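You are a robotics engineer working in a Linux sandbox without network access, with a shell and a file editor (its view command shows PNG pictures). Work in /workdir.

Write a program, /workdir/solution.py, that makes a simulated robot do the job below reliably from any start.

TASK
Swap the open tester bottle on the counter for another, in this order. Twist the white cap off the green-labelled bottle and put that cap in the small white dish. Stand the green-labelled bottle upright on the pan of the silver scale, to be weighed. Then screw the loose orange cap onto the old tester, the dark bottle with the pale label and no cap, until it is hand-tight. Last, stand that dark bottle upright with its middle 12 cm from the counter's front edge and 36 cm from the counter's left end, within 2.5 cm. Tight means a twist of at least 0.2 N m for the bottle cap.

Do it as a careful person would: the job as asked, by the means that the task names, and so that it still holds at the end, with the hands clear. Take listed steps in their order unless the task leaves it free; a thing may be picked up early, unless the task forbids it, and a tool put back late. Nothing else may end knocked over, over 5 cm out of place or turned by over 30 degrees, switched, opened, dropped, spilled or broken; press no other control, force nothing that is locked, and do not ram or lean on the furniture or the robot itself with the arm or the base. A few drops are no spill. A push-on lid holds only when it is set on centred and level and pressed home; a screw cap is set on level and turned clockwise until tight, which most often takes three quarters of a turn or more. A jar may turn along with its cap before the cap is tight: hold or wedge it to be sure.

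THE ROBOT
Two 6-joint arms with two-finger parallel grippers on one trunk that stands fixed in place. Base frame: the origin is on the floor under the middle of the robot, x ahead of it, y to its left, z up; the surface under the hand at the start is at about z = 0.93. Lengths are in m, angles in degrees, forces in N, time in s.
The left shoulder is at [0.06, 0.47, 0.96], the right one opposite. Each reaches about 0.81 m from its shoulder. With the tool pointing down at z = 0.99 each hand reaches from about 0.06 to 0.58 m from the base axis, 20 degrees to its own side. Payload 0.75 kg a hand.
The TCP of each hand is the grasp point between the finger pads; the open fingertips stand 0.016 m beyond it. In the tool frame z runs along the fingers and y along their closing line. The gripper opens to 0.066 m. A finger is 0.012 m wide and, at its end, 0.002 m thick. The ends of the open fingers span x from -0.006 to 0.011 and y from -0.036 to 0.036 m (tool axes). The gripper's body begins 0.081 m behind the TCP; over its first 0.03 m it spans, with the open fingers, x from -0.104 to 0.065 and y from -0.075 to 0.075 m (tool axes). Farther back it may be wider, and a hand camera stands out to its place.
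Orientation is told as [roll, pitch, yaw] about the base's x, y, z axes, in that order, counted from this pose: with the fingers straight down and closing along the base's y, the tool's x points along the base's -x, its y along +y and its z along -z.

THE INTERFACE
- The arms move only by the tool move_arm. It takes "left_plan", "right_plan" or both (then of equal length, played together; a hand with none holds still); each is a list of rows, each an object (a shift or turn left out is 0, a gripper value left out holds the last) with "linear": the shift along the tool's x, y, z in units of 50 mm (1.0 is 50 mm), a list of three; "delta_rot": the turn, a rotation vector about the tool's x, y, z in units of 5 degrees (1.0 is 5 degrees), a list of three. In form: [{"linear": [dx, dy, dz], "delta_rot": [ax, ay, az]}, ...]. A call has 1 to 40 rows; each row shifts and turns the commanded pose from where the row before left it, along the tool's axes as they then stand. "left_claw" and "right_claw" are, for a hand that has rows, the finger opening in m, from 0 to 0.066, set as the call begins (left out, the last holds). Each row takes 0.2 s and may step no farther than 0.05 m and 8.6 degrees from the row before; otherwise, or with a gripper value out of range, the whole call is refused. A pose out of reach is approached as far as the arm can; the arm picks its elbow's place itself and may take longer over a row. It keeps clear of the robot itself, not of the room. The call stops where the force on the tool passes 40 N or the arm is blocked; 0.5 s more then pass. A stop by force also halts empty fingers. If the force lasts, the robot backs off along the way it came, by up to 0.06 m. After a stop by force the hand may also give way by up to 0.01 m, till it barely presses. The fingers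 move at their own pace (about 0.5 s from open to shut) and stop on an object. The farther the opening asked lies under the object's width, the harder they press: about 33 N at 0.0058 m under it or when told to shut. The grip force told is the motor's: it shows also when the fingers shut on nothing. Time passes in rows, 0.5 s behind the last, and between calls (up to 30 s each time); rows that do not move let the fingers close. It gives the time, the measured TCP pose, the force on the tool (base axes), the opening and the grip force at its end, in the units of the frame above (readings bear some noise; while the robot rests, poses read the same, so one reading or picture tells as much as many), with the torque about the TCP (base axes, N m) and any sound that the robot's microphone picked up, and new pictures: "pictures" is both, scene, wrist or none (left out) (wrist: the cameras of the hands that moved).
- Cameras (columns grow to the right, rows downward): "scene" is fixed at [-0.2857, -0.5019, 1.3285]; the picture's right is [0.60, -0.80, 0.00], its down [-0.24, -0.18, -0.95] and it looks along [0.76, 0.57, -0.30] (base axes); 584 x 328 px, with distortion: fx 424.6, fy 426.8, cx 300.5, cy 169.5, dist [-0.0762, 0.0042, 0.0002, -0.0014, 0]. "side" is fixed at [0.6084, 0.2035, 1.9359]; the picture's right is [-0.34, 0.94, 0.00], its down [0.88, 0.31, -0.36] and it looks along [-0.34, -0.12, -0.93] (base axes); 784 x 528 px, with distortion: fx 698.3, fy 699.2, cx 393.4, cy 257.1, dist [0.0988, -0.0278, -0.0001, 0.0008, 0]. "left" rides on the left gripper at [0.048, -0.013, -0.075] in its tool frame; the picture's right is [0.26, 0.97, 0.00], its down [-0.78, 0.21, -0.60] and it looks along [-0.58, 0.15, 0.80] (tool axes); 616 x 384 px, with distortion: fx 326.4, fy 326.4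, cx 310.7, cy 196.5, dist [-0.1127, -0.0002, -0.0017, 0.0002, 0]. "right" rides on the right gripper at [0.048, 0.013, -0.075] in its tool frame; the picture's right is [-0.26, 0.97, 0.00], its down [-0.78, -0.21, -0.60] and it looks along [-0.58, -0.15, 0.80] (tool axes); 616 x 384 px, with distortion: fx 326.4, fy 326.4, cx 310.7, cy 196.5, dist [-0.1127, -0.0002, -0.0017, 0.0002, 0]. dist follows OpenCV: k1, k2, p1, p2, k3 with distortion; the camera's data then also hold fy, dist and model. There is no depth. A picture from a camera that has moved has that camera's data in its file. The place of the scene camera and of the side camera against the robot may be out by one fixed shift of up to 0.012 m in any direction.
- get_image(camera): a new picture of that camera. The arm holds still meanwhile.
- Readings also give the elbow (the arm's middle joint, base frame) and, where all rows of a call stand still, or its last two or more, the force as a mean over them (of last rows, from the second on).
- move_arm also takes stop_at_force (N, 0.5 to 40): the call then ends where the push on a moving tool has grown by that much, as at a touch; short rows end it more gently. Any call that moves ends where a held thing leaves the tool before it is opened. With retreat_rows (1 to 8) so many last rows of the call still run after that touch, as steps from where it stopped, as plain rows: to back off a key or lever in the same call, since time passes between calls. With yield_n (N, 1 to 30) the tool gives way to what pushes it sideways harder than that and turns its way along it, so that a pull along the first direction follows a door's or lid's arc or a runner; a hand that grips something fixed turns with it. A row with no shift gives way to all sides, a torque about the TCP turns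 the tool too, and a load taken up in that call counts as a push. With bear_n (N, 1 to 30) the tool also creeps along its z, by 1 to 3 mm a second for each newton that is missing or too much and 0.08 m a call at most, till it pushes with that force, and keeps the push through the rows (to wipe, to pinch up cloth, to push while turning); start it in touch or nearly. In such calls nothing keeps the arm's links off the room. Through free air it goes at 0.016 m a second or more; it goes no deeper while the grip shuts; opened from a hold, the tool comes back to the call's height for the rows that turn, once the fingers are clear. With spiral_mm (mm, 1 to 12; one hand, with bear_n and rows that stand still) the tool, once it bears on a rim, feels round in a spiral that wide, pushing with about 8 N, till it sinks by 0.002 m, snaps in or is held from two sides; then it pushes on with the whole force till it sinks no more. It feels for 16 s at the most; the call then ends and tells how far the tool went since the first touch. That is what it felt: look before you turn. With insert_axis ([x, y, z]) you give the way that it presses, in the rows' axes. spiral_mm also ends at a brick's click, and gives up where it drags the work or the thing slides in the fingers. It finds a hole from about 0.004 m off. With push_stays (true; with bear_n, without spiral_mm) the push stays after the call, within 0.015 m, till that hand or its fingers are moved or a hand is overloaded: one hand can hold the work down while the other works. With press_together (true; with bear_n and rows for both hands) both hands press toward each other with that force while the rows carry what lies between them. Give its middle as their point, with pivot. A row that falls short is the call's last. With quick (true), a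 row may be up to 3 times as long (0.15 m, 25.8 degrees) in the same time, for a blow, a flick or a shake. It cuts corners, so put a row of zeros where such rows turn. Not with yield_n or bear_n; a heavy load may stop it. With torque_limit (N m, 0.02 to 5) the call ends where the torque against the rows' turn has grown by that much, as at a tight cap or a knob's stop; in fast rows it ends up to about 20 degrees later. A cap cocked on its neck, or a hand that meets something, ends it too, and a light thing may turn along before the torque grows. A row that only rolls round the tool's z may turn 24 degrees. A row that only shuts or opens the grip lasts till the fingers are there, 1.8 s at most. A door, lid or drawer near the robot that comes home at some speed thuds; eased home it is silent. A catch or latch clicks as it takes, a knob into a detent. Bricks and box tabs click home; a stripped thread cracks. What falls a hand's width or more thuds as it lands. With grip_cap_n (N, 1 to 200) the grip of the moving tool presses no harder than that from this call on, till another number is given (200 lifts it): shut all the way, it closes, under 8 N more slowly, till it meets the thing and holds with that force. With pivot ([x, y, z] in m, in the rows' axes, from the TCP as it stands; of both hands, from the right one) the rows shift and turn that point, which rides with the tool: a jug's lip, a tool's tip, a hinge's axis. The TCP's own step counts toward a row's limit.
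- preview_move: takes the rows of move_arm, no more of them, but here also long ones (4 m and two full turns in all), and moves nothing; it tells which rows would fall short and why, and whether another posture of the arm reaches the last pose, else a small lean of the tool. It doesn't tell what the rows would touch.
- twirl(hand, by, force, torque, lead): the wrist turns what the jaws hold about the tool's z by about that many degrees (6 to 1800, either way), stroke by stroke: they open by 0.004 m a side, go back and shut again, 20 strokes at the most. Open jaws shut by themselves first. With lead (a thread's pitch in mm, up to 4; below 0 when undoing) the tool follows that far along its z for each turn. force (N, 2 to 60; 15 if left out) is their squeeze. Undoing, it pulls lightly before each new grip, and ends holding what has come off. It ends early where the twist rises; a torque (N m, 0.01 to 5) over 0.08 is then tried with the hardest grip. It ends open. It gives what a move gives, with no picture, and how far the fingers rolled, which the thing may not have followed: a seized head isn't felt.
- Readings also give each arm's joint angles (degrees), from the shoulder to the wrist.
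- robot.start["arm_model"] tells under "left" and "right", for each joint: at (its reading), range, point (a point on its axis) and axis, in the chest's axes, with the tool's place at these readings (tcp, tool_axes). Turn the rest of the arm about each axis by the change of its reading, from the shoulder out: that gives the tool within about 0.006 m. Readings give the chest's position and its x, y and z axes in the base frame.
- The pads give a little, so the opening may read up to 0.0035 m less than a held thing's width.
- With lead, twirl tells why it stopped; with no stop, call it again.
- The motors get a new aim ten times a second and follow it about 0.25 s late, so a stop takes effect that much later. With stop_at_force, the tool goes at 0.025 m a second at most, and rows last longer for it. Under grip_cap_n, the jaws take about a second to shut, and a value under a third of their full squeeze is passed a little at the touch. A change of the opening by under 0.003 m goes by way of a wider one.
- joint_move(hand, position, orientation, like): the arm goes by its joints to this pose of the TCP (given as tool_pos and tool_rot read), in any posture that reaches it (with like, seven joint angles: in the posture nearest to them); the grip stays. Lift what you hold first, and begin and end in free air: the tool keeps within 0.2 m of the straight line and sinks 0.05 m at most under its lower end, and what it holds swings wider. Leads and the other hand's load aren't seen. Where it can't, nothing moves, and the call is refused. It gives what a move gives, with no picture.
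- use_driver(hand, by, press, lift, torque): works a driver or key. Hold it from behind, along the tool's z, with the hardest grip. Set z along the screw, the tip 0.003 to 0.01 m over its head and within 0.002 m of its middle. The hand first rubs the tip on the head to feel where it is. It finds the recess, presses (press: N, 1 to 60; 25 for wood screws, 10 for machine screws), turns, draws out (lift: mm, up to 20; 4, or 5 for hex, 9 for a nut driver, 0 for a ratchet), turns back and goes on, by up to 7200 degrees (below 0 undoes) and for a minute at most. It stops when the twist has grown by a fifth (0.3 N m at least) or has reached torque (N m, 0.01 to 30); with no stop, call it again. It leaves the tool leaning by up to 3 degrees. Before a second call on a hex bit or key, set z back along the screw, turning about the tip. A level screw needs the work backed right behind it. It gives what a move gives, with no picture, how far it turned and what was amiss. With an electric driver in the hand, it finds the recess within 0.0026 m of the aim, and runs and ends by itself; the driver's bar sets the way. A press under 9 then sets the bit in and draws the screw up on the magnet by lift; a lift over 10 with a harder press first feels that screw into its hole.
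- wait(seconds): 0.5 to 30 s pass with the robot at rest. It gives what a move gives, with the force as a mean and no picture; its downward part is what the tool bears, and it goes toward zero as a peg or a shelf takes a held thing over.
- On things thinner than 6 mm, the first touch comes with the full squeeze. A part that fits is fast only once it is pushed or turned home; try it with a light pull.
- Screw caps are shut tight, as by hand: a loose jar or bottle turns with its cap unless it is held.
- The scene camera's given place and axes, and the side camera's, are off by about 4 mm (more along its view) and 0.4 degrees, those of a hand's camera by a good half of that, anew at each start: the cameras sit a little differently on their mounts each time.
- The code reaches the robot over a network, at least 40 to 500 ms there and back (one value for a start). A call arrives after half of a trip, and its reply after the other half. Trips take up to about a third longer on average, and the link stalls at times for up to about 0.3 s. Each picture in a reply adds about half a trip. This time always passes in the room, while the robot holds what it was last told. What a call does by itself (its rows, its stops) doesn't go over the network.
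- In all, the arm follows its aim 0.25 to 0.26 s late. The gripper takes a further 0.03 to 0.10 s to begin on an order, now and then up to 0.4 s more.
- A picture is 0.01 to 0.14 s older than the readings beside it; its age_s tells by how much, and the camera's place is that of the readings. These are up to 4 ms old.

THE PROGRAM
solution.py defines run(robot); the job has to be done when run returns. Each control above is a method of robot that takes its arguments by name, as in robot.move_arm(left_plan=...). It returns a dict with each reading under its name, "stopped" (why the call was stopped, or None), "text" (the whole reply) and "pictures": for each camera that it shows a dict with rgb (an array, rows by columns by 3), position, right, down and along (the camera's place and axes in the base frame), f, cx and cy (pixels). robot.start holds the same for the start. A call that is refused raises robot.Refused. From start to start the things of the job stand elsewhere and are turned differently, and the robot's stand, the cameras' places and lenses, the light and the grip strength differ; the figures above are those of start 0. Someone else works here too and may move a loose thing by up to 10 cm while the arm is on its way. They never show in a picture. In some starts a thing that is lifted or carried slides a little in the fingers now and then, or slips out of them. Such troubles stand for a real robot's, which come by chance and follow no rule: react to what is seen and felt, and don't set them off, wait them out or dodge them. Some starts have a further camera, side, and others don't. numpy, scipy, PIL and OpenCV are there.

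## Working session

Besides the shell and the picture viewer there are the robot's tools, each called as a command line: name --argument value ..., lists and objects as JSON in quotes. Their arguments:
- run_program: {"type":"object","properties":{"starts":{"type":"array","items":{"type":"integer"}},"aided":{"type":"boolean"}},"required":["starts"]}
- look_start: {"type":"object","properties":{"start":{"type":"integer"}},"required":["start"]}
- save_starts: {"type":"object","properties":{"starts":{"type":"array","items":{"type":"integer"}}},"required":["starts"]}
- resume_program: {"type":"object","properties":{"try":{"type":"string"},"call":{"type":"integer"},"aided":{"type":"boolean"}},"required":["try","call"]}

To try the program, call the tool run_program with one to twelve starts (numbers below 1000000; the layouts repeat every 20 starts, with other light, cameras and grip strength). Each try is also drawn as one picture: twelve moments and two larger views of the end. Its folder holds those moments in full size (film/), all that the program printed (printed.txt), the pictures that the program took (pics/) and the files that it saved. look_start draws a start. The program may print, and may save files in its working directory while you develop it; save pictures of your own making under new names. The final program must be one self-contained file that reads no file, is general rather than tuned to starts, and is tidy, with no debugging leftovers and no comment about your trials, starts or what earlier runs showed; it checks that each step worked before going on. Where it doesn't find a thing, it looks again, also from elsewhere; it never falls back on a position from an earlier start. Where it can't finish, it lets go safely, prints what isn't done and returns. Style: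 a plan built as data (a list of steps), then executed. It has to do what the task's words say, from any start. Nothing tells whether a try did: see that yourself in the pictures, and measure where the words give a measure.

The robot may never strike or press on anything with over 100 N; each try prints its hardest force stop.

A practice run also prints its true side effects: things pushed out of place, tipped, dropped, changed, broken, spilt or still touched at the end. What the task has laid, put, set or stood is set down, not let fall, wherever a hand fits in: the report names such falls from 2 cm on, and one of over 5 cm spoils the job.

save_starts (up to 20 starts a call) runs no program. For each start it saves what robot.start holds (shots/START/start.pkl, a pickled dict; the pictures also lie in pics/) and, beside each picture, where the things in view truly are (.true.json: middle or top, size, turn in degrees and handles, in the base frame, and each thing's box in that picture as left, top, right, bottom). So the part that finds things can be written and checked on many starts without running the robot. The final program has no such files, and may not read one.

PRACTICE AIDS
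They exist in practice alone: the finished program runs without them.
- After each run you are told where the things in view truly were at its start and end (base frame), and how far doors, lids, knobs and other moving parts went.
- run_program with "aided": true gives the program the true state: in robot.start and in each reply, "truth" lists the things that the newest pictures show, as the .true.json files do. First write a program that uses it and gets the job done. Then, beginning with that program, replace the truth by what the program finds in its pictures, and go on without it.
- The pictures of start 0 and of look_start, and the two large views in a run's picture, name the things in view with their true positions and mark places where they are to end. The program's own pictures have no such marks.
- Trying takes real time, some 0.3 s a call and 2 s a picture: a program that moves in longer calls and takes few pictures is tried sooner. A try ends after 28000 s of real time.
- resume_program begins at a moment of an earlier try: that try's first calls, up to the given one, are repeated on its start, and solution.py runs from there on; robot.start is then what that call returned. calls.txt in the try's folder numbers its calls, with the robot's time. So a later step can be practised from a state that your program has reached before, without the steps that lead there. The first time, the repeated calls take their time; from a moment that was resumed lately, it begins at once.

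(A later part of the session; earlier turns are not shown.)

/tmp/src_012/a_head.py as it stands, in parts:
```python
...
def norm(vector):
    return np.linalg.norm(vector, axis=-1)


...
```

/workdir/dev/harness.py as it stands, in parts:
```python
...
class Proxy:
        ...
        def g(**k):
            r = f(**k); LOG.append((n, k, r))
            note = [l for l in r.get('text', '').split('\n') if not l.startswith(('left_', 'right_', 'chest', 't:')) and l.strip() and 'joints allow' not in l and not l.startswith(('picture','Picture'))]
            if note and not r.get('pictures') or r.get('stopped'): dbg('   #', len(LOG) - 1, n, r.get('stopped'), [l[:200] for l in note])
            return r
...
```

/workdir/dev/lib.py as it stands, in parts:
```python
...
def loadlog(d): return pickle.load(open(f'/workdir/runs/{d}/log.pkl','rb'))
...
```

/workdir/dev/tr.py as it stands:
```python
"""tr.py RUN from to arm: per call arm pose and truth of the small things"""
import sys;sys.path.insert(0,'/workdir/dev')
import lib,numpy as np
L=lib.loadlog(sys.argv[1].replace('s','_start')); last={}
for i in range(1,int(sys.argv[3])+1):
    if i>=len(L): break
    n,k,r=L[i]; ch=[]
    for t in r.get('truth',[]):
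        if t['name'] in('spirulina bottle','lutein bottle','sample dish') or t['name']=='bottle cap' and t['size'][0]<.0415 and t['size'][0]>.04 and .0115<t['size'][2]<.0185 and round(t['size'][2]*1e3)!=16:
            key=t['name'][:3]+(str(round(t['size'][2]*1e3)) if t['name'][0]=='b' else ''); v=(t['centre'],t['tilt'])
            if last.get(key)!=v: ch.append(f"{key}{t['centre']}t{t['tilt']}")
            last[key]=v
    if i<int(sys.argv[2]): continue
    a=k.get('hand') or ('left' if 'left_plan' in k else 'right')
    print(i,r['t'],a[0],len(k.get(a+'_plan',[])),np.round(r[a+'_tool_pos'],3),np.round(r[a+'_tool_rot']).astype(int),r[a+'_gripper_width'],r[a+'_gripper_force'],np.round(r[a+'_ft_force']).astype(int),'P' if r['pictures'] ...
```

run_program --starts '[5,13,14,15,16,17,18,19,20,21]' --aided true

```text
start 5: the program ran to its end; ended at 453 s after 220 calls; force stops 0; side effects: none; picture: runs/013_start5/film.png
truly, at the start (base frame, m): spirulina bottle middle [0.45, -0.11, 0.974], turned -90.0 degrees; bottle cap middle [0.45, -0.11, 1.013], turned -90.0 degrees; sample dish middle [0.397, -0.266, 0.947], turned -6.0 degrees; scale pan top [0.498, 0.07, 0.948], turned -90.0 degrees; lutein bottle middle [0.542, -0.151, 0.979], turned -19.0 degrees; stocking counter top [0.61, -0.552, 0.93], turned -90.0 degrees; scale tare button middle [0.394, 0.015, 0.949], slid to -0.0 (shut 0.0, open 0.002); bottle cap middle [0.57, -0.26, 0.936], turned -90.0 degrees; scale middle [0.48, 0.07, 0.939], turned -90.0 degrees; bottle cap middle [0.545, -0.5, 1.036], turned -30.0 degrees; bottle cap middle [0.675, -0.23, 1.008], turned 66.0 degrees; collagen bottle middle [0.545, -0.5, 0.987], turned -30.0 degrees; sample bottle middle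 [0.675, -0.23, 0.971], turned 66.0 degrees; bottle cap middle [0.67, -0.38, 1.008], turned -80.0 degrees
truly, at the end (base frame, m): spirulina bottle middle [0.502, 0.07, 0.992], turned -49.0 degrees; bottle cap middle [0.396, -0.266, 0.946], turned 153.0 degrees; sample dish middle [0.397, -0.266, 0.947], turned -6.0 degrees; scale pan top [0.498, 0.07, 0.948], turned -90.0 degrees; lutein bottle middle [0.35, -0.15, 0.979], turned 2.0 degrees; stocking counter top [0.61, -0.552, 0.93], turned -90.0 degrees; bottle cap middle [0.35, -0.15, 1.025], turned 147.0 degrees; bottle cap middle [0.545, -0.5, 1.036], turned -30.0 degrees; collagen bottle middle [0.545, -0.5, 0.987], turned -30.0 degrees; bottle cap middle [0.67, -0.38, 1.008], turned -80.0 degrees; bottle cap middle [0.56, -0.63, 1.016], turned -15.0 degrees; scale middle [0.48, 0.07, 0.939], turned -90.0 degrees; scale tare button middle [0.394, 0.015, 0.949], slid to -0.0 (shut 0.0, open 0.002); bottle cap middle [0.64, -0.54, 1.008], turned 40.0 degrees; sample bottle middle [0.67, -0.38, 0.971], turned -80.0 degrees; calcium bottle middle [0.56, -0.63, 0.976], turned -15.0 degrees
truly, parts that move: scale tare button slides from 0 (shut) to 2 (open) mm: -0 at the start, -0 to -0 on the way, -0 at the end; printer power switch turns from -12 (shut) to 12 (open) degrees: 12 at the start, 12 to 12 on the way, 12 at the end; print button slides from 0 (shut) to 3 (open) mm: -0 at the start, -0 to -0 on the way, -0 at the end; cards drawer slides from 0 (shut) to 400 (open) mm: 0 at the start, 0 to 0 on the way, 0 at the end; spray bottle trigger turns from 0 (shut) to 20 (open) degrees: -0 at the start, -0 to -0 on the way, -0 at the end; printer lid turns from 0 (shut) to 105 (open) degrees: -0 at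 the start, -0 to -0 on the way, -0 at the end
Trouble with 'bring the dark bottle between the hands': the dark bottle is not where it was.
Done.
calls 221 pics 48 cpu 24

start 13: the program ran to its end; ended at 436 s after 225 calls; force stops 0; side effects: none; picture: runs/013_start13/film.png
truly, at the start (base frame, m): spirulina bottle middle [0.45, -0.06, 0.974], turned -90.0 degrees; bottle cap middle [0.45, -0.06, 1.013], turned -90.0 degrees; sample dish middle [0.524, -0.325, 0.947], turned 94.0 degrees; scale pan top [0.498, 0.12, 0.948], turned -90.0 degrees; lutein bottle middle [0.547, -0.087, 0.979], turned 67.0 degrees; stocking counter top [0.61, -0.502, 0.93], turned -90.0 degrees; bottle cap middle [0.57, -0.21, 0.936], turned -90.0 degrees; scale tare button middle [0.394, 0.065, 0.949], slid to -0.0 (shut 0.0, open 0.002); bottle cap middle [0.545, -0.45, 1.036], turned -30.0 degrees; collagen bottle middle [0.545, -0.45, 0.987], turned -30.0 degrees; bottle cap middle [0.675, -0.18, 1.008], turned 66.0 degrees; bottle cap middle [0.67, -0.33, 1.008], turned -80.0 degrees; sample bottle middle [0.675, -0.18, 0.971], turned 66.0 degrees; scale middle [0.48, 0.12, 0.939], turned -90.0 degrees
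truly, at the end (base frame, m): spirulina bottle middle [0.499, 0.12, 0.992], turned -50.0 degrees; bottle cap middle [0.522, -0.325, 0.946], turned 163.0 degrees; sample dish middle [0.524, -0.325, 0.947], turned 94.0 degrees; scale pan top [0.498, 0.12, 0.948], turned -90.0 degrees; lutein bottle middle [0.349, -0.101, 0.979], turned 86.0 degrees; stocking counter top [0.61, -0.502, 0.93], turned -90.0 degrees; bottle cap middle [0.545, -0.45, 1.036], turned -30.0 degrees; bottle cap middle [0.349, -0.101, 1.025], turned 147.0 degrees; collagen bottle middle [0.545, -0.45, 0.987], turned -30.0 degrees; scale middle [0.48, 0.12, 0.939], turned -90.0 degrees; scale tare button middle [0.394, 0.065, 0.949], slid to -0.0 (shut 0.0, open 0.002); bottle cap middle [0.56, -0.58, 1.016], turned -15.0 degrees; calcium bottle middle [0.56, -0.58, 0.976], turned -15.0 degrees; bottle cap middle [0.64, -0.49, 1.008], turned 40.0 degrees; bottle cap middle [0.67, -0.33, 1.008], turned -80.0 degrees; vitamin bottle middle [0.64, -0.49, 0.971], turned 40.0 degrees
truly, parts that move: scale tare button slides from 0 (shut) to 2 (open) mm: -0 at the start, -0 to -0 on the way, -0 at the end; printer power switch turns from -12 (shut) to 12 (open) degrees: 12 at the start, 12 to 12 on the way, 12 at the end; print button slides from 0 (shut) to 3 (open) mm: -0 at the start, -0 to -0 on the way, -0 at the end; cards drawer slides from 0 (shut) to 400 (open) mm: 0 at the start, 0 to 0 on the way, 0 at the end; spray bottle trigger turns from 0 (shut) to 20 (open) degrees: -0 at the start, -0 to -0 on the way, -0 at the end
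Done.
calls 226 pics 47 cpu 24

start 14: the program ran to its end; ended at 498 s after 228 calls; force stops 0; side effects: none; picture: runs/013_start14/film.png
truly, at the start (base frame, m): spirulina bottle middle [0.45, -0.11, 0.974], turned -90.0 degrees; bottle cap middle [0.45, -0.11, 1.013], turned -90.0 degrees; sample dish middle [0.424, -0.284, 0.947], turned -83.0 degrees; scale pan top [0.498, 0.07, 0.948], turned -90.0 degrees; lutein bottle middle [0.545, -0.149, 0.979], turned -51.0 degrees; stocking counter top [0.61, -0.552, 0.93], turned -90.0 degrees; scale tare button middle [0.394, 0.015, 0.949], slid to -0.0 (shut 0.0, open 0.002); bottle cap middle [0.57, -0.26, 0.936], turned -90.0 degrees; scale middle [0.48, 0.07, 0.939], turned -90.0 degrees; bottle cap middle [0.545, -0.5, 1.036], turned -30.0 degrees; bottle cap middle [0.675, -0.23, 1.008], turned 66.0 degrees; sample bottle middle [0.675, -0.23, 0.971], turned 66.0 degrees; collagen bottle middle [0.545, -0.5, 0.987], turned -30.0 degrees; bottle cap middle [0.67, -0.38, 1.008], turned -80.0 degrees
truly, at the end (base frame, m): spirulina bottle middle [0.5, 0.069, 0.992], turned -49.0 degrees; bottle cap middle [0.424, -0.284, 0.946], turned 148.0 degrees; sample dish middle [0.424, -0.284, 0.947], turned -83.0 degrees; scale pan top [0.498, 0.07, 0.948], turned -90.0 degrees; lutein bottle middle [0.349, -0.151, 0.979], turned -25.0 degrees; bottle cap middle [0.349, -0.151, 1.025], turned 148.0 degrees; bottle cap middle [0.545, -0.5, 1.036], turned -30.0 degrees; collagen bottle middle [0.545, -0.5, 0.987], turned -30.0 degrees; bottle cap middle [0.67, -0.38, 1.008], turned -80.0 degrees; bottle cap middle [0.56, -0.63, 1.016], turned -15.0 degrees; scale middle [0.48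, 0.07, 0.939], turned -90.0 degrees; scale tare button middle [0.394, 0.015, 0.949], slid to -0.0 (shut 0.0, open 0.002); sample bottle middle [0.67, -0.38, 0.971], turned -80.0 degrees; calcium bottle middle [0.56, -0.63, 0.976], turned -15.0 degrees; bottle cap middle [0.675, -0.23, 1.008], turned 66.0 degrees; sample bottle middle [0.675, -0.23, 0.971], turned 66.0 degrees
truly, parts that move: scale tare button slides from 0 (shut) to 2 (open) mm: -0 at the start, -0 to -0 on the way, -0 at the end; printer power switch turns from -12 (shut) to 12 (open) degrees: 12 at the start, 12 to 12 on the way, 12 at the end; print button slides from 0 (shut) to 3 (open) mm: -0 at the start, -0 to -0 on the way, -0 at the end; cards drawer slides from 0 (shut) to 400 (open) mm: 0 at the start, 0 to 0 on the way, 0 at the end; spray bottle trigger turns from 0 (shut) to 20 (open) degrees: -0 at the start, -0 to -0 on the way, -0 at the end
Done.
calls 229 pics 47 cpu 24

start 15: the program ran to its end; ended at 401 s after 228 calls; force stops 0; side effects: none; picture: runs/013_start15/film.png
truly, at the start (base frame, m): spirulina bottle middle [0.45, -0.16, 0.974], turned -90.0 degrees; bottle cap middle [0.45, -0.16, 1.013], turned -90.0 degrees; sample dish middle [0.483, -0.403, 0.947], turned -81.0 degrees; scale pan top [0.498, 0.02, 0.948], turned -90.0 degrees; lutein bottle middle [0.576, -0.202, 0.979], turned -139.0 degrees; stocking counter top [0.61, -0.602, 0.93], turned -90.0 degrees; bottle cap middle [0.545, -0.55, 1.036], turned -30.0 degrees; bottle cap middle [0.57, -0.31, 0.936], turned -90.0 degrees; collagen bottle middle [0.545, -0.55, 0.987], turned -30.0 degrees; bottle cap middle [0.67, -0.43, 1.008], turned -80.0 degrees; bottle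 cap middle [0.675, -0.28, 1.008], turned 66.0 degrees; scale tare button middle [0.394, -0.035, 0.949], slid to -0.0 (shut 0.0, open 0.002); sample bottle middle [0.67, -0.43, 0.971], turned -80.0 degrees; bottle cap middle [0.56, -0.68, 1.016], turned -15.0 degrees; bottle cap middle [0.64, -0.59, 1.008], turned 40.0 degrees; sample bottle middle [0.675, -0.28, 0.971], turned 66.0 degrees
truly, at the end (base frame, m): spirulina bottle middle [0.501, 0.02, 0.992], turned -49.0 degrees; bottle cap middle [0.483, -0.404, 0.946], turned 162.0 degrees; sample dish middle [0.483, -0.403, 0.947], turned -81.0 degrees; scale pan top [0.498, 0.02, 0.948], turned -90.0 degrees; lutein bottle middle [0.349, -0.203, 0.979], turned -108.0 degrees; stocking counter top [0.61, -0.602, 0.93], turned -90.0 degrees; bottle cap middle [0.349, -0.203, 1.025], turned 151.0 degrees; bottle cap middle [0.545, -0.55, 1.036], turned -30.0 degrees; collagen bottle middle [0.545, -0.55, 0.987], turned -30.0 degrees; scale tare button middle [0.394, -0.035, 0.949], slid to -0.0 (shut 0.0, open 0.002); bottle cap middle [0.67, -0.43, 1.008], turned -80.0 degrees; bottle cap middle [0.675, -0.28, 1.008], turned 66.0 degrees; sample bottle middle [0.67, -0.43, 0.971], turned -80.0 degrees; sample bottle middle [0.675, -0.28, 0.971], turned 66.0 degrees; bottle cap middle [0.56, -0.68, 1.016], turned -15.0 degrees; bottle cap middle [0.64, -0.59, 1.008], turned 40.0 degrees
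truly, parts that move: scale tare button slides from 0 (shut) to 2 (open) mm: -0 at the start, -0 to -0 on the way, -0 at the end; printer power switch turns from -12 (shut) to 12 (open) degrees: 12 at the start, 12 to 12 on the way, 12 at the end; print button slides from 0 (shut) to 3 (open) mm: -0 at the start, -0 to -0 on the way, -0 at the end; cards drawer slides from 0 (shut) to 400 (open) mm: 0 at the start, 0 to 0 on the way, 0 at the end; spray bottle trigger turns from 0 (shut) to 20 (open) degrees: -0 at the start, -0 to -0 on the way, -0 at the end
Done.
calls 229 pics 47 cpu 23

start 16: the program ran to its end; ended at 442 s after 222 calls; force stops 0; side effects: none; picture: runs/013_start16/film.png
truly, at the start (base frame, m): spirulina bottle middle [0.45, -0.16, 0.974], turned -90.0 degrees; bottle cap middle [0.45, -0.16, 1.013], turned -90.0 degrees; sample dish middle [0.329, -0.362, 0.947], turned -2.0 degrees; scale pan top [0.498, 0.02, 0.948], turned -90.0 degrees; lutein bottle middle [0.567, -0.185, 0.979], turned -58.0 degrees; stocking counter top [0.61, -0.602, 0.93], turned -90.0 degrees; bottle cap middle [0.545, -0.55, 1.036], turned -30.0 degrees; bottle cap middle [0.57, -0.31, 0.936], turned -90.0 degrees; collagen bottle middle [0.545, -0.55, 0.987], turned -30.0 degrees; scale tare button middle [0.394, -0.035, 0.949], slid to -0.0 (shut 0.0, open 0.002); bottle cap middle [0.67, -0.43, 1.008], turned -80.0 degrees; bottle cap middle [0.675, -0.28, 1.008], turned 66.0 degrees; sample bottle middle [0.67, -0.43, 0.971], turned -80.0 degrees; sample bottle middle [0.675, -0.28, 0.971], turned 66.0 degrees; bottle cap middle [0.64, -0.59, 1.008], turned 40.0 degrees
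truly, at the end (base frame, m): spirulina bottle middle [0.499, 0.02, 0.992], turned -49.0 degrees; bottle cap middle [0.327, -0.359, 0.946], turned -126.0 degrees; sample dish middle [0.329, -0.362, 0.947], turned -2.0 degrees; scale pan top [0.498, 0.02, 0.948], turned -90.0 degrees; lutein bottle middle [0.351, -0.201, 0.979], turned -28.0 degrees; stocking counter top [0.61, -0.602, 0.93], turned -90.0 degrees; bottle cap middle [0.351, -0.201, 1.025], turned 152.0 degrees; bottle cap middle [0.545, -0.55, 1.036], turned -30.0 degrees; collagen bottle middle [0.545, -0.55, 0.987], turned -30.0 degrees; scale tare button middle [0.394, -0.035, 0.949], slid to -0.0 (shut 0.0, open 0.002); bottle cap middle [0.67, -0.43, 1.008], turned -80.0 degrees; bottle cap middle [0.675, -0.28, 1.008], turned 66.0 degrees; sample bottle middle [0.67, -0.43, 0.971], turned -80.0 degrees; sample bottle middle [0.675, -0.28, 0.971], turned 66.0 degrees; bottle cap middle [0.64, -0.59, 1.008], turned 40.0 degrees; bottle cap middle [0.56, -0.68, 1.016], turned -15.0 degrees
truly, parts that move: scale tare button slides from 0 (shut) to 2 (open) mm: -0 at the start, -0 to -0 on the way, -0 at the end; printer power switch turns from -12 (shut) to 12 (open) degrees: 12 at the start, 12 to 12 on the way, 12 at the end; print button slides from 0 (shut) to 3 (open) mm: -0 at the start, -0 to -0 on the way, -0 at the end; cards drawer slides from 0 (shut) to 400 (open) mm: 0 at the start, 0 to 0 on the way, 0 at the end; spray bottle trigger turns from 0 (shut) to 20 (open) degrees: -0 at the start, -0 to -0 on the way, -0 at the end
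Done.
calls 223 pics 47 cpu 24

start 17: the program ran to its end; ended at 398 s after 219 calls; force stops 0; side effects: none; picture: runs/013_start17/film.png
truly, at the start (base frame, m): spirulina bottle middle [0.45, -0.16, 0.974], turned -90.0 degrees; bottle cap middle [0.45, -0.16, 1.013], turned -90.0 degrees; sample dish middle [0.458, -0.432, 0.947], turned -91.0 degrees; scale pan top [0.498, 0.02, 0.948], turned -90.0 degrees; lutein bottle middle [0.578, -0.194, 0.979], turned -45.0 degrees; stocking counter top [0.61, -0.602, 0.93], turned -90.0 degrees; scale tare button middle [0.394, -0.035, 0.949], slid to -0.0 (shut 0.0, open 0.002); bottle cap middle [0.57, -0.31, 0.936], turned -90.0 degrees; bottle cap middle [0.545, -0.55, 1.036], turned -30.0 degrees; collagen bottle middle [0.545, -0.55, 0.987], turned -30.0 degrees; bottle cap middle [0.675, -0.28, 1.008], turned 66.0 degrees; bottle cap middle [0.67, -0.43, 1.008], turned -80.0 degrees; sample bottle middle [0.675, -0.28, 0.971], turned 66.0 degrees; scale middle [0.48, 0.02, 0.939], turned -90.0 degrees; sample bottle middle [0.67, -0.43, 0.971], turned -80.0 degrees
truly, at the end (base frame, m): spirulina bottle middle [0.5, 0.019, 0.992], turned -49.0 degrees; bottle cap middle [0.458, -0.431, 0.946], turned 127.0 degrees; sample dish middle [0.458, -0.432, 0.947], turned -91.0 degrees; scale pan top [0.498, 0.02, 0.948], turned -90.0 degrees; lutein bottle middle [0.351, -0.201, 0.979], turned -15.0 degrees; stocking counter top [0.61, -0.602, 0.93], turned -90.0 degrees; bottle cap middle [0.351, -0.201, 1.025], turned 151.0 degrees; bottle cap middle [0.545, -0.55, 1.036], turned -30.0 degrees; collagen bottle middle [0.545, -0.55, 0.987], turned -30.0 degrees; scale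 tare button middle [0.394, -0.035, 0.949], slid to -0.0 (shut 0.0, open 0.002); bottle cap middle [0.67, -0.43, 1.008], turned -80.0 degrees; bottle cap middle [0.675, -0.28, 1.008], turned 66.0 degrees; sample bottle middle [0.67, -0.43, 0.971], turned -80.0 degrees; sample bottle middle [0.675, -0.28, 0.971], turned 66.0 degrees; bottle cap middle [0.56, -0.68, 1.016], turned -15.0 degrees; bottle cap middle [0.64, -0.59, 1.008], turned 40.0 degrees
truly, parts that move: scale tare button slides from 0 (shut) to 2 (open) mm: -0 at the start, -0 to -0 on the way, -0 at the end; printer power switch turns from -12 (shut) to 12 (open) degrees: 12 at the start, 12 to 12 on the way, 12 at the end; print button slides from 0 (shut) to 3 (open) mm: -0 at the start, -0 to -0 on the way, -0 at the end; cards drawer slides from 0 (shut) to 400 (open) mm: 0 at the start, 0 to 0 on the way, 0 at the end; spray bottle trigger turns from 0 (shut) to 20 (open) degrees: -0 at the start, -0 to -0 on the way, -0 at the end
Done.
calls 220 pics 47 cpu 23

start 18: the program ran to its end; ended at 427 s after 227 calls; force stops 0; side effects: none; picture: runs/013_start18/film.png
truly, at the start (base frame, m): spirulina bottle middle [0.45, -0.11, 0.974], turned -90.0 degrees; bottle cap middle [0.45, -0.11, 1.013], turned -90.0 degrees; sample dish middle [0.401, -0.332, 0.947], turned -144.0 degrees; scale pan top [0.498, 0.07, 0.948], turned -90.0 degrees; lutein bottle middle [0.57, -0.145, 0.979], turned 56.0 degrees; bottle cap middle [0.545, -0.5, 1.036], turned -30.0 degrees; bottle cap middle [0.57, -0.26, 0.936], turned -90.0 degrees; collagen bottle middle [0.545, -0.5, 0.987], turned -30.0 degrees; scale tare button middle [0.394, 0.015, 0.949], slid to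 -0.0 (shut 0.0, open 0.002); bottle cap middle [0.675, -0.23, 1.008], turned 66.0 degrees; bottle cap middle [0.67, -0.38, 1.008], turned -80.0 degrees; sample bottle middle [0.675, -0.23, 0.971], turned 66.0 degrees; sample bottle middle [0.67, -0.38, 0.971], turned -80.0 degrees
truly, at the end (base frame, m): spirulina bottle middle [0.502, 0.07, 0.992], turned -51.0 degrees; bottle cap middle [0.401, -0.333, 0.946], turned 148.0 degrees; sample dish middle [0.401, -0.332, 0.947], turned -144.0 degrees; scale pan top [0.498, 0.07, 0.948], turned -90.0 degrees; lutein bottle middle [0.349, -0.15, 0.979], turned 84.0 degrees; stocking counter top [0.61, -0.552, 0.93], turned -90.0 degrees; bottle cap middle [0.349, -0.15, 1.024], turned 145.0 degrees; bottle cap middle [0.545, -0.5, 1.036], turned -30.0 degrees; collagen bottle middle [0.545, -0.5, 0.987], turned -30.0 degrees; bottle cap middle [0.56, -0.63, 1.016], turned -15.0 degrees; bottle cap middle [0.67, -0.38, 1.008], turned -80.0 degrees; scale middle [0.48, 0.07, 0.939], turned -90.0 degrees; scale tare button middle [0.394, 0.015, 0.949], slid to -0.0 (shut 0.0, open 0.002); bottle cap middle [0.64, -0.54, 1.008], turned 40.0 degrees; sample bottle middle [0.67, -0.38, 0.971], turned -80.0 degrees; calcium bottle middle [0.56, -0.63, 0.976], turned -15.0 degrees
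truly, parts that move: scale tare button slides from 0 (shut) to 2 (open) mm: -0 at the start, -0 to -0 on the way, -0 at the end; printer power switch turns from -12 (shut) to 12 (open) degrees: 12 at the start, 12 to 12 on the way, 12 at the end; print button slides from 0 (shut) to 3 (open) mm: -0 at the start, -0 to -0 on the way, -0 at the end; cards drawer slides from 0 (shut) to 400 (open) mm: 0 at the start, 0 to 0 on the way, 0 at the end; spray bottle trigger turns from 0 (shut) to 20 (open) degrees: -0 at the start, -0 to -0 on the way, -0 at the end; printer lid turns from 0 (shut) to 105 (open) degrees: -0 at the start, -0 to -0 on the way, -0 at the end
Done.
calls 228 pics 47 cpu 24

start 19: the program ran to its end; ended at 398 s after 218 calls; force stops 0; side effects: none; picture: runs/013_start19/film.png
truly, at the start (base frame, m): spirulina bottle middle [0.5, -0.11, 0.974], turned -90.0 degrees; bottle cap middle [0.5, -0.11, 1.013], turned -90.0 degrees; sample dish middle [0.453, -0.36, 0.947], turned 109.0 degrees; scale pan top [0.548, 0.07, 0.948], turned -90.0 degrees; lutein bottle middle [0.595, -0.13, 0.979], turned -22.0 degrees; stocking counter top [0.66, -0.551, 0.93], turned -90.0 degrees; scale tare button middle [0.444, 0.015, 0.949], slid to -0.0 (shut 0.0, open 0.002); bottle cap middle [0.62, -0.26, 0.936], turned -90.0 degrees; bottle cap middle [0.595, -0.5, 1.036], turned -30.0 degrees
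truly, at the end (base frame, m): spirulina bottle middle [0.549, 0.068, 0.992], turned -52.0 degrees; bottle cap middle [0.454, -0.361, 0.946], turned 137.0 degrees; sample dish middle [0.453, -0.36, 0.947], turned 109.0 degrees; scale pan top [0.548, 0.07, 0.948], turned -90.0 degrees; lutein bottle middle [0.4, -0.151, 0.979], turned 2.0 degrees; stocking counter top [0.66, -0.551, 0.93], turned -90.0 degrees; bottle cap middle [0.4, -0.151, 1.025], turned 150.0 degrees; bottle cap middle [0.595, -0.5, 1.036], turned -30.0 degrees; collagen bottle middle [0.595, -0.5, 0.987], turned -30.0 degrees; scale tare button middle [0.444, 0.015, 0.949], slid to -0.0 (shut 0.0, open 0.002); scale middle [0.53, 0.07, 0.939], turned -90.0 degrees; bottle cap middle [0.61, -0.63, 1.016], turned -15.0 degrees; bottle cap middle [0.72, -0.38, 1.008], turned -80.0 degrees
truly, parts that move: scale tare button slides from 0 (shut) to 2 (open) mm: -0 at the start, -0 to -0 on the way, -0 at the end; printer power switch turns from -12 (shut) to 12 (open) degrees: 12 at the start, 12 to 12 on the way, 12 at the end; print button slides from 0 (shut) to 3 (open) mm: -0 at the start, -0 to -0 on the way, -0 at the end; cards drawer slides from 0 (shut) to 400 (open) mm: 0 at the start, 0 to 0 on the way, 0 at the end; spray bottle trigger turns from 0 (shut) to 20 (open) degrees: -0 at the start, -0 to -0 on the way, -0 at the end
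Done.
calls 219 pics 47 cpu 24

start 20: the program ran to its end; ended at 400 s after 219 calls; force stops 0; side effects: none; picture: runs/013_start20/film.png
truly, at the start (base frame, m): spirulina bottle middle [0.45, -0.06, 0.974], turned -90.0 degrees; bottle cap middle [0.45, -0.06, 1.013], turned -90.0 degrees; sample dish middle [0.396, -0.262, 0.947], turned 54.0 degrees; scale pan top [0.498, 0.12, 0.948], turned -90.0 degrees; lutein bottle middle [0.56, -0.1, 0.979], turned -90.0 degrees; stocking counter top [0.61, -0.501, 0.93], turned -90.0 degrees; scale tare button middle [0.394, 0.065, 0.949], slid to -0.0 (shut 0.0, open 0.002); bottle cap middle [0.57, -0.21, 0.936], turned -90.0 degrees; scale middle [0.48, 0.12, 0.939], turned -90.0 degrees; bottle cap middle [0.545, -0.45, 1.036], turned -30.0 degrees
truly, at the end (base frame, m): spirulina bottle middle [0.5, 0.12, 0.992], turned -53.0 degrees; bottle cap middle [0.396, -0.26, 0.946], turned -124.0 degrees; sample dish middle [0.396, -0.262, 0.947], turned 54.0 degrees; scale pan top [0.498, 0.12, 0.948], turned -90.0 degrees; lutein bottle middle [0.351, -0.101, 0.979], turned -65.0 degrees; stocking counter top [0.61, -0.501, 0.93], turned -90.0 degrees; bottle cap middle [0.545, -0.45, 1.036], turned -30.0 degrees; bottle cap middle [0.351, -0.101, 1.025], turned 145.0 degrees; collagen bottle middle [0.545, -0.45, 0.987], turned -30.0 degrees; scale middle [0.48, 0.12, 0.939], turned -90.0 degrees; scale tare button middle [0.394, 0.065, 0.949], slid to -0.0 (shut 0.0, open 0.002); bottle cap middle [0.56, -0.58, 1.016], turned -15.0 degrees; calcium bottle middle [0.56, -0.58, 0.976], turned -15.0 degrees; bottle cap middle [0.64, -0.49, 1.008], turned 40.0 degrees; bottle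 cap middle [0.67, -0.33, 1.008], turned -80.0 degrees; vitamin bottle middle [0.64, -0.49, 0.971], turned 40.0 degrees
truly, parts that move: scale tare button slides from 0 (shut) to 2 (open) mm: -0 at the start, -0 to -0 on the way, -0 at the end; printer power switch turns from -12 (shut) to 12 (open) degrees: 12 at the start, 12 to 12 on the way, 12 at the end; print button slides from 0 (shut) to 3 (open) mm: -0 at the start, -0 to -0 on the way, -0 at the end; cards drawer slides from 0 (shut) to 400 (open) mm: 0 at the start, 0 to 0 on the way, 0 at the end; spray bottle trigger turns from 0 (shut) to 20 (open) degrees: -0 at the start, -0 to -0 on the way, -0 at the end
Done.
calls 220 pics 47 cpu 24

start 21: the program ran to its end; ended at 479 s after 219 calls; force stops 0; side effects: none; picture: runs/013_start21/film.png
truly, at the start (base frame, m): spirulina bottle middle [0.45, -0.11, 0.974], turned -90.0 degrees; bottle cap middle [0.45, -0.11, 1.013], turned -90.0 degrees; sample dish middle [0.429, -0.285, 0.947], turned -2.0 degrees; scale pan top [0.498, 0.07, 0.948], turned -90.0 degrees; lutein bottle middle [0.552, -0.138, 0.979], turned 135.0 degrees; scale tare button middle [0.394, 0.015, 0.949], slid to -0.0 (shut 0.0, open 0.002); bottle cap middle [0.57, -0.26, 0.936], turned -90.0 degrees; scale middle [0.48, 0.07, 0.939], turned -90.0 degrees; bottle cap middle [0.545, -0.5, 1.036], turned -30.0 degrees; bottle cap middle [0.675, -0.23, 1.008], turned 66.0 degrees; sample bottle middle [0.675, -0.23, 0.971], turned 66.0 degrees; collagen bottle middle [0.545, -0.5, 0.987], turned -30.0 degrees; bottle cap middle [0.67, -0.38, 1.008], turned -80.0 degrees
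truly, at the end (base frame, m): spirulina bottle middle [0.498, 0.068, 0.992], turned -50.0 degrees; bottle cap middle [0.43, -0.285, 0.946], turned 145.0 degrees; sample dish middle [0.429, -0.285, 0.947], turned -2.0 degrees; scale pan top [0.498, 0.07, 0.948], turned -90.0 degrees; lutein bottle middle [0.349, -0.151, 0.979], turned 161.0 degrees; stocking counter top [0.61, -0.551, 0.93], turned -90.0 degrees; bottle cap middle [0.349, -0.151, 1.025], turned 148.0 degrees; bottle cap middle [0.545, -0.5, 1.036], turned -30.0 degrees; collagen bottle middle [0.545, -0.5, 0.987], turned -30.0 degrees; scale middle [0.48, 0.07, 0.939], turned -90.0 degrees; bottle cap middle [0.56, -0.63, 1.016], turned -15.0 degrees; bottle cap middle [0.67, -0.38, 1.008], turned -80.0 degrees; scale tare button middle [0.394, 0.015, 0.949], slid to -0.0 (shut 0.0, open 0.002); bottle cap middle [0.64, -0.54, 1.008], turned 40.0 degrees; calcium bottle middle [0.56, -0.63, 0.976], turned -15.0 degrees; sample bottle middle [0.67, -0.38, 0.971], turned -80.0 degrees
truly, parts that move: scale tare button slides from 0 (shut) to 2 (open) mm: -0 at the start, -0 to -0 on the way, -0 at the end; printer power switch turns from -12 (shut) to 12 (open) degrees: 12 at the start, 12 to 12 on the way, 12 at the end; print button slides from 0 (shut) to 3 (open) mm: -0 at the start, -0 to -0 on the way, -0 at the end; cards drawer slides from 0 (shut) to 400 (open) mm: 0 at the start, 0 to 0 on the way, 0 at the end; spray bottle trigger turns from 0 (shut) to 20 (open) degrees: -0 at the start, -0 to -0 on the way, -0 at the end; printer lid turns from 0 (shut) to 105 (open) degrees: -0 at the start, -0 to -0 on the way, -0 at the end
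Done.
calls 220 pics 49 cpu 24
```

```bash
cd /workdir; for d in runs/013_*; do echo $d $(grep -o "REL.*" $d/dbg.txt | tr '\n' ' ') "| steps" $(grep "  tw" $d/dbg.txt | tail -1 | wc -w) $(grep "  tw" $d/dbg.txt | tail -1 | awk '{print $(NF-3),$(NF-2),$(NF-1),$NF}'); done; grep -hE "t([3-9]|[1-9][0-9])\b" runs/01[23]_*/dbg.txt | grep -v "dis.*t1[0-9]" | head; grep -h "   #" runs/013_*/dbg.txt | cut -c1-200 | head
```

```text
runs/013_start13 REL [ 0.6 0.6 25.6] REL [-0.6 1.3 14.8] REL [-0.1 -0.8 10. ] REL [-0.2 0.1 -5.2] | steps 34 0.24 0.3 0.41 0.47
runs/013_start14 REL [-0.8 0.1 25. ] REL [-1.7 -0.4 12.1] REL [ 0.8 -1.5 9.1] REL [-0.5 -0.1 -5.7] | steps 35 0.24 0.35 0.4 0.42
runs/013_start15 REL [ 1.7 0.6 27.6] REL [-1.8 -2.4 10.3] REL [-1.1 -1. 7.1] REL [-0.2 -0.1 -4.8] | steps 34 0.21 0.34 0.38 0.42
runs/013_start16 REL [ 0.1 5.5 24.9] REL [-0.4 1.1 15.2] REL [-0.4 0.6 8.3] REL [-0.1 -0.1 -5.3] | steps 35 0.28 0.36 0.4 0.45
runs/013_start17 REL [-0.5 1.2 23.3] REL [-1.7 2. 13.4] REL [-0.6 -1. 6.3] REL [-0.1 -0.2 -4.7] | steps 34 0.28 0.35 0.4 0.43
runs/013_start18 REL [-1.5 0.7 26. ] REL [-1.4 0.1 10. ] REL [-0.5 -0.3 7.4] REL [-0.1 -0.2 -4.9] | steps 35 0.33 0.4 0.41 0.62
runs/013_start19 REL [-0.6 -0.1 25.7] REL [-0.2 -1. 12.5] REL [-0.3 -0.7 7.3] REL [ 0. -0.1 -4.8] | steps 34 0.25 0.3 0.38 0.45
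runs/013_start20 REL [ 1. -2.3 23. ] REL [ 0.6 0.1 13.1] REL [-0.5 0.8 9.1] REL [-0.2 0. -4.8] | steps 34 0.27 0.36 0.4 0.47
runs/013_start21 REL [-3.7 0.6 23.3] REL [-1.8 0.1 14.6] REL [ 1.4 -0.9 5.8] REL [-0.6 -1.5 -1.5] REL [ 0.1 -1. -3.7] | steps 34 0.27 0.34 0.36 0.44
runs/013_start5 REL [-0.2 -0.8 26.7] REL [-0.8 -0.9 13.7] REL [-0.3 -0.2 7.9] REL [-0. -0.3 -4.6] | steps 34 0.25 0.38 0.36 0.44
  look 83 r gre^ 0,-7,2 | whi*^ 4,-8,0 t3 | dis* 3,-8,0 | dar* 6,-9,0 | ora* 4,-9,0
  look 87 r gre^ -6,1,1 | whi*^ -6,-1,0 t3 | dis* -8,-3,0
  look 84 r gre^ 2,0,1 | whi*^ 1,0,0 t4 | dis* 0,-2,0 | dar* 3,-3,0 | ora* 1,-3,0
  look 83 r gre^ 1,-3,0 t1 | whi*^ 1,-5,-1 t3 | dis* 0,-5,0
```

```bash
cd /workdir; cat > dev/slide.py <<'E'
"""slide.py GLOB: changes of held things within the hand, mover events, grip strength"""
import sys;sys.path.insert(0,'/workdir/dev')
import lib,numpy as np,glob,os
from scipy.spatial.transform import Rotation as R
def key(t):
    if t['name'] in('spirulina bottle','lutein bottle','sample dish','scale'): return t['name'][:3]
    if t['name']=='bottle cap' and .04<t['size'][0]<.0415 and round(t['size'][2]*1e3) in(12,13,18): return 'cap%d'%round(t['size'][2]*1e3)
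for d in sorted(glob.glob('/workdir/runs/'+sys.argv[1])):
    if not os.path.exists(d+'/log.pkl'): continue
    L=lib.loadlog(os.path.basename(d)); last={}; ev=[]; g=[]
    for i,(n,k,r) in enumerate(L):
        for t in r.get('truth',[]):
            kk=key(t)
            if not kk: continue
            c=np.array(t['centre']); held=None
            for a in('left','right'):
                p=np.array(r[a+'_tool_pos']); A=R.from_euler('xyz',r[a+'_tool_rot'],degrees=True).as_matrix()@np.diag([-1,1,-1.])
                w=r[a+'_gripper_width']
                if r[a+'_gripper_force']>10 and np.linalg.norm(c-p)<.03 and abs(w-t['size'][0])<.005: held=(a,(c-p)@A); g.append(r[a+'_gripper_force'])
            near=min(np.linalg.norm(c-r[a+'_tool_pos']) for a in('left','right'))
            if kk in last:
                c0,h0,n0,t0=last[kk]
                if h0 and held and h0[0]==held[0]:
                    dd=held[1]-h0[1]
                    if np.linalg.norm(dd)>.0065 or abs(t['tilt']-t0)>4: ev.append(f"{i}:{kk} slid {np.round(dd*1e3).astype(int)} t{t0}>{t['tilt']}")
                elif not h0 and not held and np.linalg.norm(c-c0)>.012 and kk!='cap18' and (kk[:3]!='cap' or c[2]<.96): ev.append(f"{i}:{kk} moved {np.round((c-c0)*1e3).astype(int)}")
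            last[kk]=(c,held,near,t['tilt'])
        if r.get('stopped'): ev.append(f"{i}:STOP {r['stopped'][:70]}")
    print(os.path.basename(d),'grip %.0f'%np.median(g) if g else '',*ev,sep=' | ')
E
python3 dev/slide.py '01[123]_*' | cut -c1-400
```

```text
011_start0 | grip 33 | 86:cap18 slid [ 0  0 -1] t0>23 | 96:cap18 slid [ 0 -1  1] t23>0
011_start1 | grip 33 | 56:cap18 slid [-5  8  0] t0>0 | 61:cap18 slid [-4 10  0] t0>0 | 66:cap18 slid [-5  9  0] t0>0 | 71:cap18 slid [-4 10  0] t0>0 | 75:cap18 slid [-4 10  0] t0>0 | 79:cap18 slid [-4 10  0] t0>1 | 81:cap18 slid [-5 -6  0] t1>1 | 101:lut moved [29 52  0] | 153:cap13 slid [ 4  6 -1] t1>1
011_start2 | grip 32 | 61:cap18 slid [ 3 -9  0] t0>1 | 68:cap18 slid [ 4 -9  0] t1>1 | 74:cap18 slid [ 3 -9  0] t1>1 | 80:cap18 slid [ 3 -9  0] t1>0 | 86:cap18 slid [ 3 -9  0] t0>0 | 90:cap18 slid [  3 -10   0] t0>1 | 94:cap18 slid [1 0 2] t1>24 | 96:spi slid [ 1 -8  2] t0>51 | 102:cap18 slid [-2  0 -2] t24>0 | 104:cap18 slid [1 0 2] t0>24 | 109:cap18 slid [-2  0 -2] t24>0 | 111:cap18 slid [2 1 2]
011_start4 | grip 33 | 56:cap18 slid [ 3 -6  0] t0>0 | 62:cap18 slid [ 2 -7  0] t0>0 | 66:cap18 slid [ 2 -7  0] t0>1 | 70:cap18 slid [ 3 -7  0] t0>0 | 74:cap18 slid [ 2 -7  0] t0>0 | 78:cap18 slid [ 3 -8  0] t0>0 | 82:cap18 slid [1 2 3] t1>23 | 92:cap18 slid [-2 -1 -1] t24>0
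011_start6 | grip 33 | 93:cap18 slid [-1  2 -1] t1>23 | 103:cap18 slid [ 0 -2  1] t23>1 | 105:cap18 slid [ 0  3 -1] t1>23 | 110:cap18 slid [ 0 -2  2] t24>1 | 112:cap18 slid [-1  2 -2] t1>24 | 117:cap18 slid [-1 -2  1] t24>1 | 119:cap18 slid [ 1  3 -1] t0>23 | 124:cap18 slid [ 1 -1  1] t23>1 | 126:cap18 slid [-1  2  0] t1>23 | 131:cap18 slid [ 0 -1  1] t24>1
011_start7 | grip 33 | 85:cap18 slid [-1  1 -1] t0>18 | 87:cap18 slid [0 3 0] t18>23 | 97:cap18 slid [-1 -2  0] t23>17 | 106:spi moved [10 53  0] | 107:spi moved [ 8 43  0] | 122:spi slid [-4 -6  4] t0>1 | 177:cap13 slid [-9 -6  0] t0>1
012_start10 | grip 33 | 59:cap18 slid [-7  2  1] t0>1 | 64:cap18 slid [-7  1  0] t1>1 | 68:cap18 slid [-7  1  0] t1>1 | 72:cap18 slid [-7  1  0] t1>1 | 76:cap18 slid [-7  2  1] t0>0 | 80:cap18 slid [-7  2 -1] t0>2 | 147:cap13 slid [-2  6  3] t0>1
012_start11 | grip 31 | 59:cap18 slid [-2 -7  0] t0>0 | 64:cap18 slid [-2 -6  0] t0>0 | 68:cap18 slid [-1 -8  0] t0>0 | 79:cap18 slid [-3 -6  1] t0>0
012_start12 | grip 33 | 61:cap18 slid [0 7 0] t0>0 | 73:cap18 slid [1 7 1] t0>0 | 77:cap18 slid [0 7 1] t0>1 | 91:STOP stopped in row 16 (left hand): the held thing left the tool; the comma | 102:spi moved [-12 -52   0]
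012_start2 | grip 32 | 57:cap18 slid [ 3 -9  0] t0>1 | 64:cap18 slid [ 3 -9  0] t1>0 | 68:cap18 slid [ 4 -9  0] t0>0 | 73:cap18 slid [  2 -10   0] t0>1 | 77:cap18 slid [ 3 -9  1] t0>0 | 84:cap18 slid [ 3 -8 -1] t0>1 | 86:cap18 slid [5 5 0] t1>3 | 248:lut slid [21  1  3] t0>2
012_start3 | grip 33
012_start4 | grip 33 | 58:cap18 slid [ 3 -7  0] t0>1 | 63:cap18 slid [ 2 -7  0] t0>1 | 67:cap18 slid [ 3 -7 -1] t0>0 | 71:cap18 slid [ 2 -7  0] t0>0 | 75:cap18 slid [ 3 -7  1] t0>0 | 79:cap18 slid [ 3 -7  0] t0>0
012_start5 | grip 33 | 90:sam moved [ 0  1 67] | 92:sam moved [-92 -93 129] | 98:sam moved [-40  11   1] | 100:sam moved [-46  57   0] | 102:sam moved [  74 -122   -1] | 104:sam moved [15 53 -1] | 112:sam moved [  51  187 -141] | 115:sam moved [ -54 -189  140] | 116:sam moved [-55  79   0] | 118:sam moved [-65  49   2] | 120:sam moved [ 111 -115   -5] | 129:sam moved [  63  174 -136] | 132:sam mov
012_start6 | grip 33
012_start8 | grip 33 | 145:lut moved [-14 -56   0]
012_start9 | grip 33 | 65:cap18 slid [ 0 -7  0] t0>0 | 74:cap18 slid [ 0 -7  0] t0>1 | 78:cap18 slid [ 1 -7  0] t1>2
013_start13 | grip 31 | 110:lut slid [ 1 -3  7] t0>2
013_start14 | grip 33
013_start15 | grip 33 | 69:cap18 slid [-4  6  0] t0>0 | 78:cap18 slid [-3  6  1] t0>0 | 82:cap18 slid [-4  6  1] t0>1
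013_start16 | grip 33 | 59:cap18 slid [-2 -8  0] t0>0 | 63:cap18 slid [-2 -8  0] t0>0 | 67:cap18 slid [-2 -8  0] t0>0 | 74:cap18 slid [-2 -7  0] t0>0 | 78:cap18 slid [-2 -8  0] t0>1 | 82:cap18 slid [-2 -8 -1] t0>0 | 84:cap18 slid [10  4  0] t0>1
013_start17 | grip 32 | 59:cap18 slid [-7  1  0] t0>0 | 63:cap18 slid [-7  1  0] t0>0 | 67:cap18 slid [-6  2  0] t0>0 | 71:cap18 slid [-7  2  0] t0>0 | 75:cap18 slid [-7  2  1] t0>0 | 79:cap18 slid [-6  2 -1] t0>0 | 81:cap18 slid [ 2 -6  2] t0>0
013_start18 | grip 33
013_start19 | grip 31 | 60:cap18 slid [5 4 0] t0>0 | 73:cap18 slid [5 5 0] t0>1 | 81:cap18 slid [ 5  5 -1] t0>1
013_start20 | grip 33
013_start21 | grip 26 | 57:cap18 slid [-5 10  1] t0>0 | 63:cap18 slid [-5  9  0] t0>1 | 67:cap18 slid [-4  9 -1] t0>0 | 74:cap18 slid [-5  8  1] t0>0 | 78:cap18 slid [-5 10  0] t0>0 | 83:cap18 slid [-5  9  0] t0>0 | 85:cap18 slid [-5 -6  1] t1>1
013_start5 | grip 33 | 102:lut moved [-19  52   0]
```

```bash
cd /workdir; python3 dev/tr.py 012s2 245 256 | cut -c1-190; tail -8 runs/012_start2/dbg.txt | cut -c1-200; echo; python3 dev/tr.py 013s13 108 116| cut -c1-190; grep -A6 "bring the dark" runs/013_start13/dbg.txt; echo; python3 dev/tr.py 013s21 214 219| cut -c1-190
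```

```text
245 546.6 r 3 [ 0.336 -0.102  1.038] [   2    1 -110] 0.0658 0.2 [3 5 5]   bot13[0.337, -0.109, 1.027]t0
246 548.4 r 4 [ 0.335 -0.102  1.094] [   2    1 -110] 0.0658 0.3 [-14 -20 -14]   bot13[0.337, -0.108, 1.027]t0
247 555.0 r 27 [ 0.3   -0.358  1.152] [ -1 -26  26] 0.0658 0.1 [ 8  6 11]   bot13[0.337, -0.108, 1.026]t0
248 557.7 l 8 [ 0.386 -0.15   1.006] [-11 -78 -52] 0.05 31.6 [-11  20  -1]   lut[0.396, -0.151, 0.981]t2 bot13[0.397, -0.152, 1.027]t2
249 558.9 l 1 [ 0.386 -0.15   1.006] [-11 -78 -52] 0.05 31.9 [-10  19   0] P 
250 561.0 l 3 [ 0.387 -0.15   1.004] [-15 -79 -47] 0.05 31.6 [ 2 -2  9]   lut[0.397, -0.152, 0.979]t1 bot13[0.398, -0.152, 1.025]t1
251 562.3 l 2 [ 0.387 -0.15   1.004] [-15 -79 -47] 0.05 32.2 [ 2 -6 12]  
252 563.8 l 2 [ 0.386 -0.15   1.003] [-12 -80 -51] 0.05 31.3 [ 2 -7 10]   lut[0.397, -0.152, 0.979]t0 bot13[0.397, -0.152, 1.025]t0
253 566.0 l 6 [ 0.386 -0.15   1.003] [-14 -81 -48] 0.05 31.6 [ 2 -6 16]   bot13[0.398, -0.152, 1.025]t0
254 567.9 l 3 [ 0.386 -0.148  0.975] [-17 -78 -46] 0.0651 0.1 [ 1 -3  7]   bot13[0.397, -0.152, 1.025]t0
255 569.6 l 4 [ 0.352 -0.087  0.983] [-11 -77 -51] 0.0651 0.1 [  9 -17  -6]  
256 572.1 l 7 [ 0.356 -0.084  1.106] [-12 -76 -50] 0.0651 0.0 [ 1  2 -9]  
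STEP 167 screw the orange cap tight right
  tw 167 0.02 0.07 0.06 0.06 0.06 0.04 0.04 0.03 0.03 0.03 0.02 0.05 0.04 0.06 0.03 0.07 0.05 0.05 0.08 0.13 0.11 0.08 0.06 0.08 0.06 0.08 0.07 0.07 0.06 0.13 0.11 0.08 0.04 0.05 0.12 0.1 0.06 0.09 0.
  tightpic 244
STEP 247 stand the dark bottle in its place right
  look 249 l dar^ -5,-2,19 t2
STEP 256 see where a thing has got to right
  look 260 r gre* -2,-1,0 | whi* -7,-3,0 | dis* -5,-2,0 | dar* -5,-1,-1
STEP 261 take the hands clear right

108 232.9 r 3 [ 0.545 -0.093  0.991] [  6 -29  31] 0.0658 0.1 [-19 -14  -4]  
109 234.5 r 3 [ 0.546 -0.092  0.991] [  6 -30  31] 0.0495 31.5 [-7 -6  1]   lut[0.547, -0.086, 0.979]t0
110 239.4 r 21 [ 0.289 -0.122  1.007] [  6 -29  49] 0.0494 30.7 [10 11  1]   lut[0.291, -0.116, 0.989]t2
111 240.3 r 1 [ 0.288 -0.122  1.007] [  6 -29  49] 0.0494 30.1 [ 9 12  1] P 
112 241.7 r 2 [ 0.288 -0.123  1.003] [  5 -29  49] 0.0494 30.5 [11 12  2]   lut[0.29, -0.117, 0.985]t2
113 243.2 r 4 [ 0.289 -0.12   0.997] [  6 -30  49] 0.0494 30.3 [ 1 -1 16]   lut[0.291, -0.113, 0.979]t1
114 244.8 r 3 [ 0.287 -0.121  0.986] [  5 -29  50] 0.0659 0.0 [-1 -1  4]   lut[0.291, -0.114, 0.979]t0
115 246.7 r 6 [ 0.259 -0.159  1.074] [  6 -29  50] 0.0659 0.1 [ 2  1 -9]  
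116 247.6 r 1 [ 0.259 -0.159  1.075] [  6 -30  50] 0.0659 0.1 [ 2  1 -8] P 
STEP 103 bring the dark bottle between the hands right
  look 105 r gre* 4,-4,0 | dar* 3,-5,0 | ora* 1,-5,0
  look 107 r dar* 2,-5,0
  look 111 r dar*^ 1,-4,3 t2
  look 116 r gre* 4,-5,0 | dar* 3,-3,0 | ora* 0,-6,0
STEP 117 bring the orange cap within reach right
  look 118 r ora* 0,-5,0

214 467.9 l 6 [ 0.314 -0.083  1.113] [  5 -79 -70] 0.0661 0.0 [ 1  0 -9]  
215 470.9 l 0 [0.298 0.354 1.175] [  0 -24 -26] 0.0661 0.0 [ 8 -4  7]  
216 472.5 l 4 [0.295 0.358 1.149] [  0 -24 -25] 0.0661 0.0 [ 7 -4  9]  
217 475.1 r 8 [ 0.239 -0.268  1.145] [  4 -20  44] 0.0659 0.0 [ -5  -9 -10]  
218 476.2 r 1 [ 0.24  -0.267  1.145] [  4 -21  44] 0.0659 0.2 [-5 -8 -9] P 
219 479.1 r 8 [ 0.287 -0.358  1.146] [  4 -21  22] 0.0659 0.0 [10  6  8]  
```

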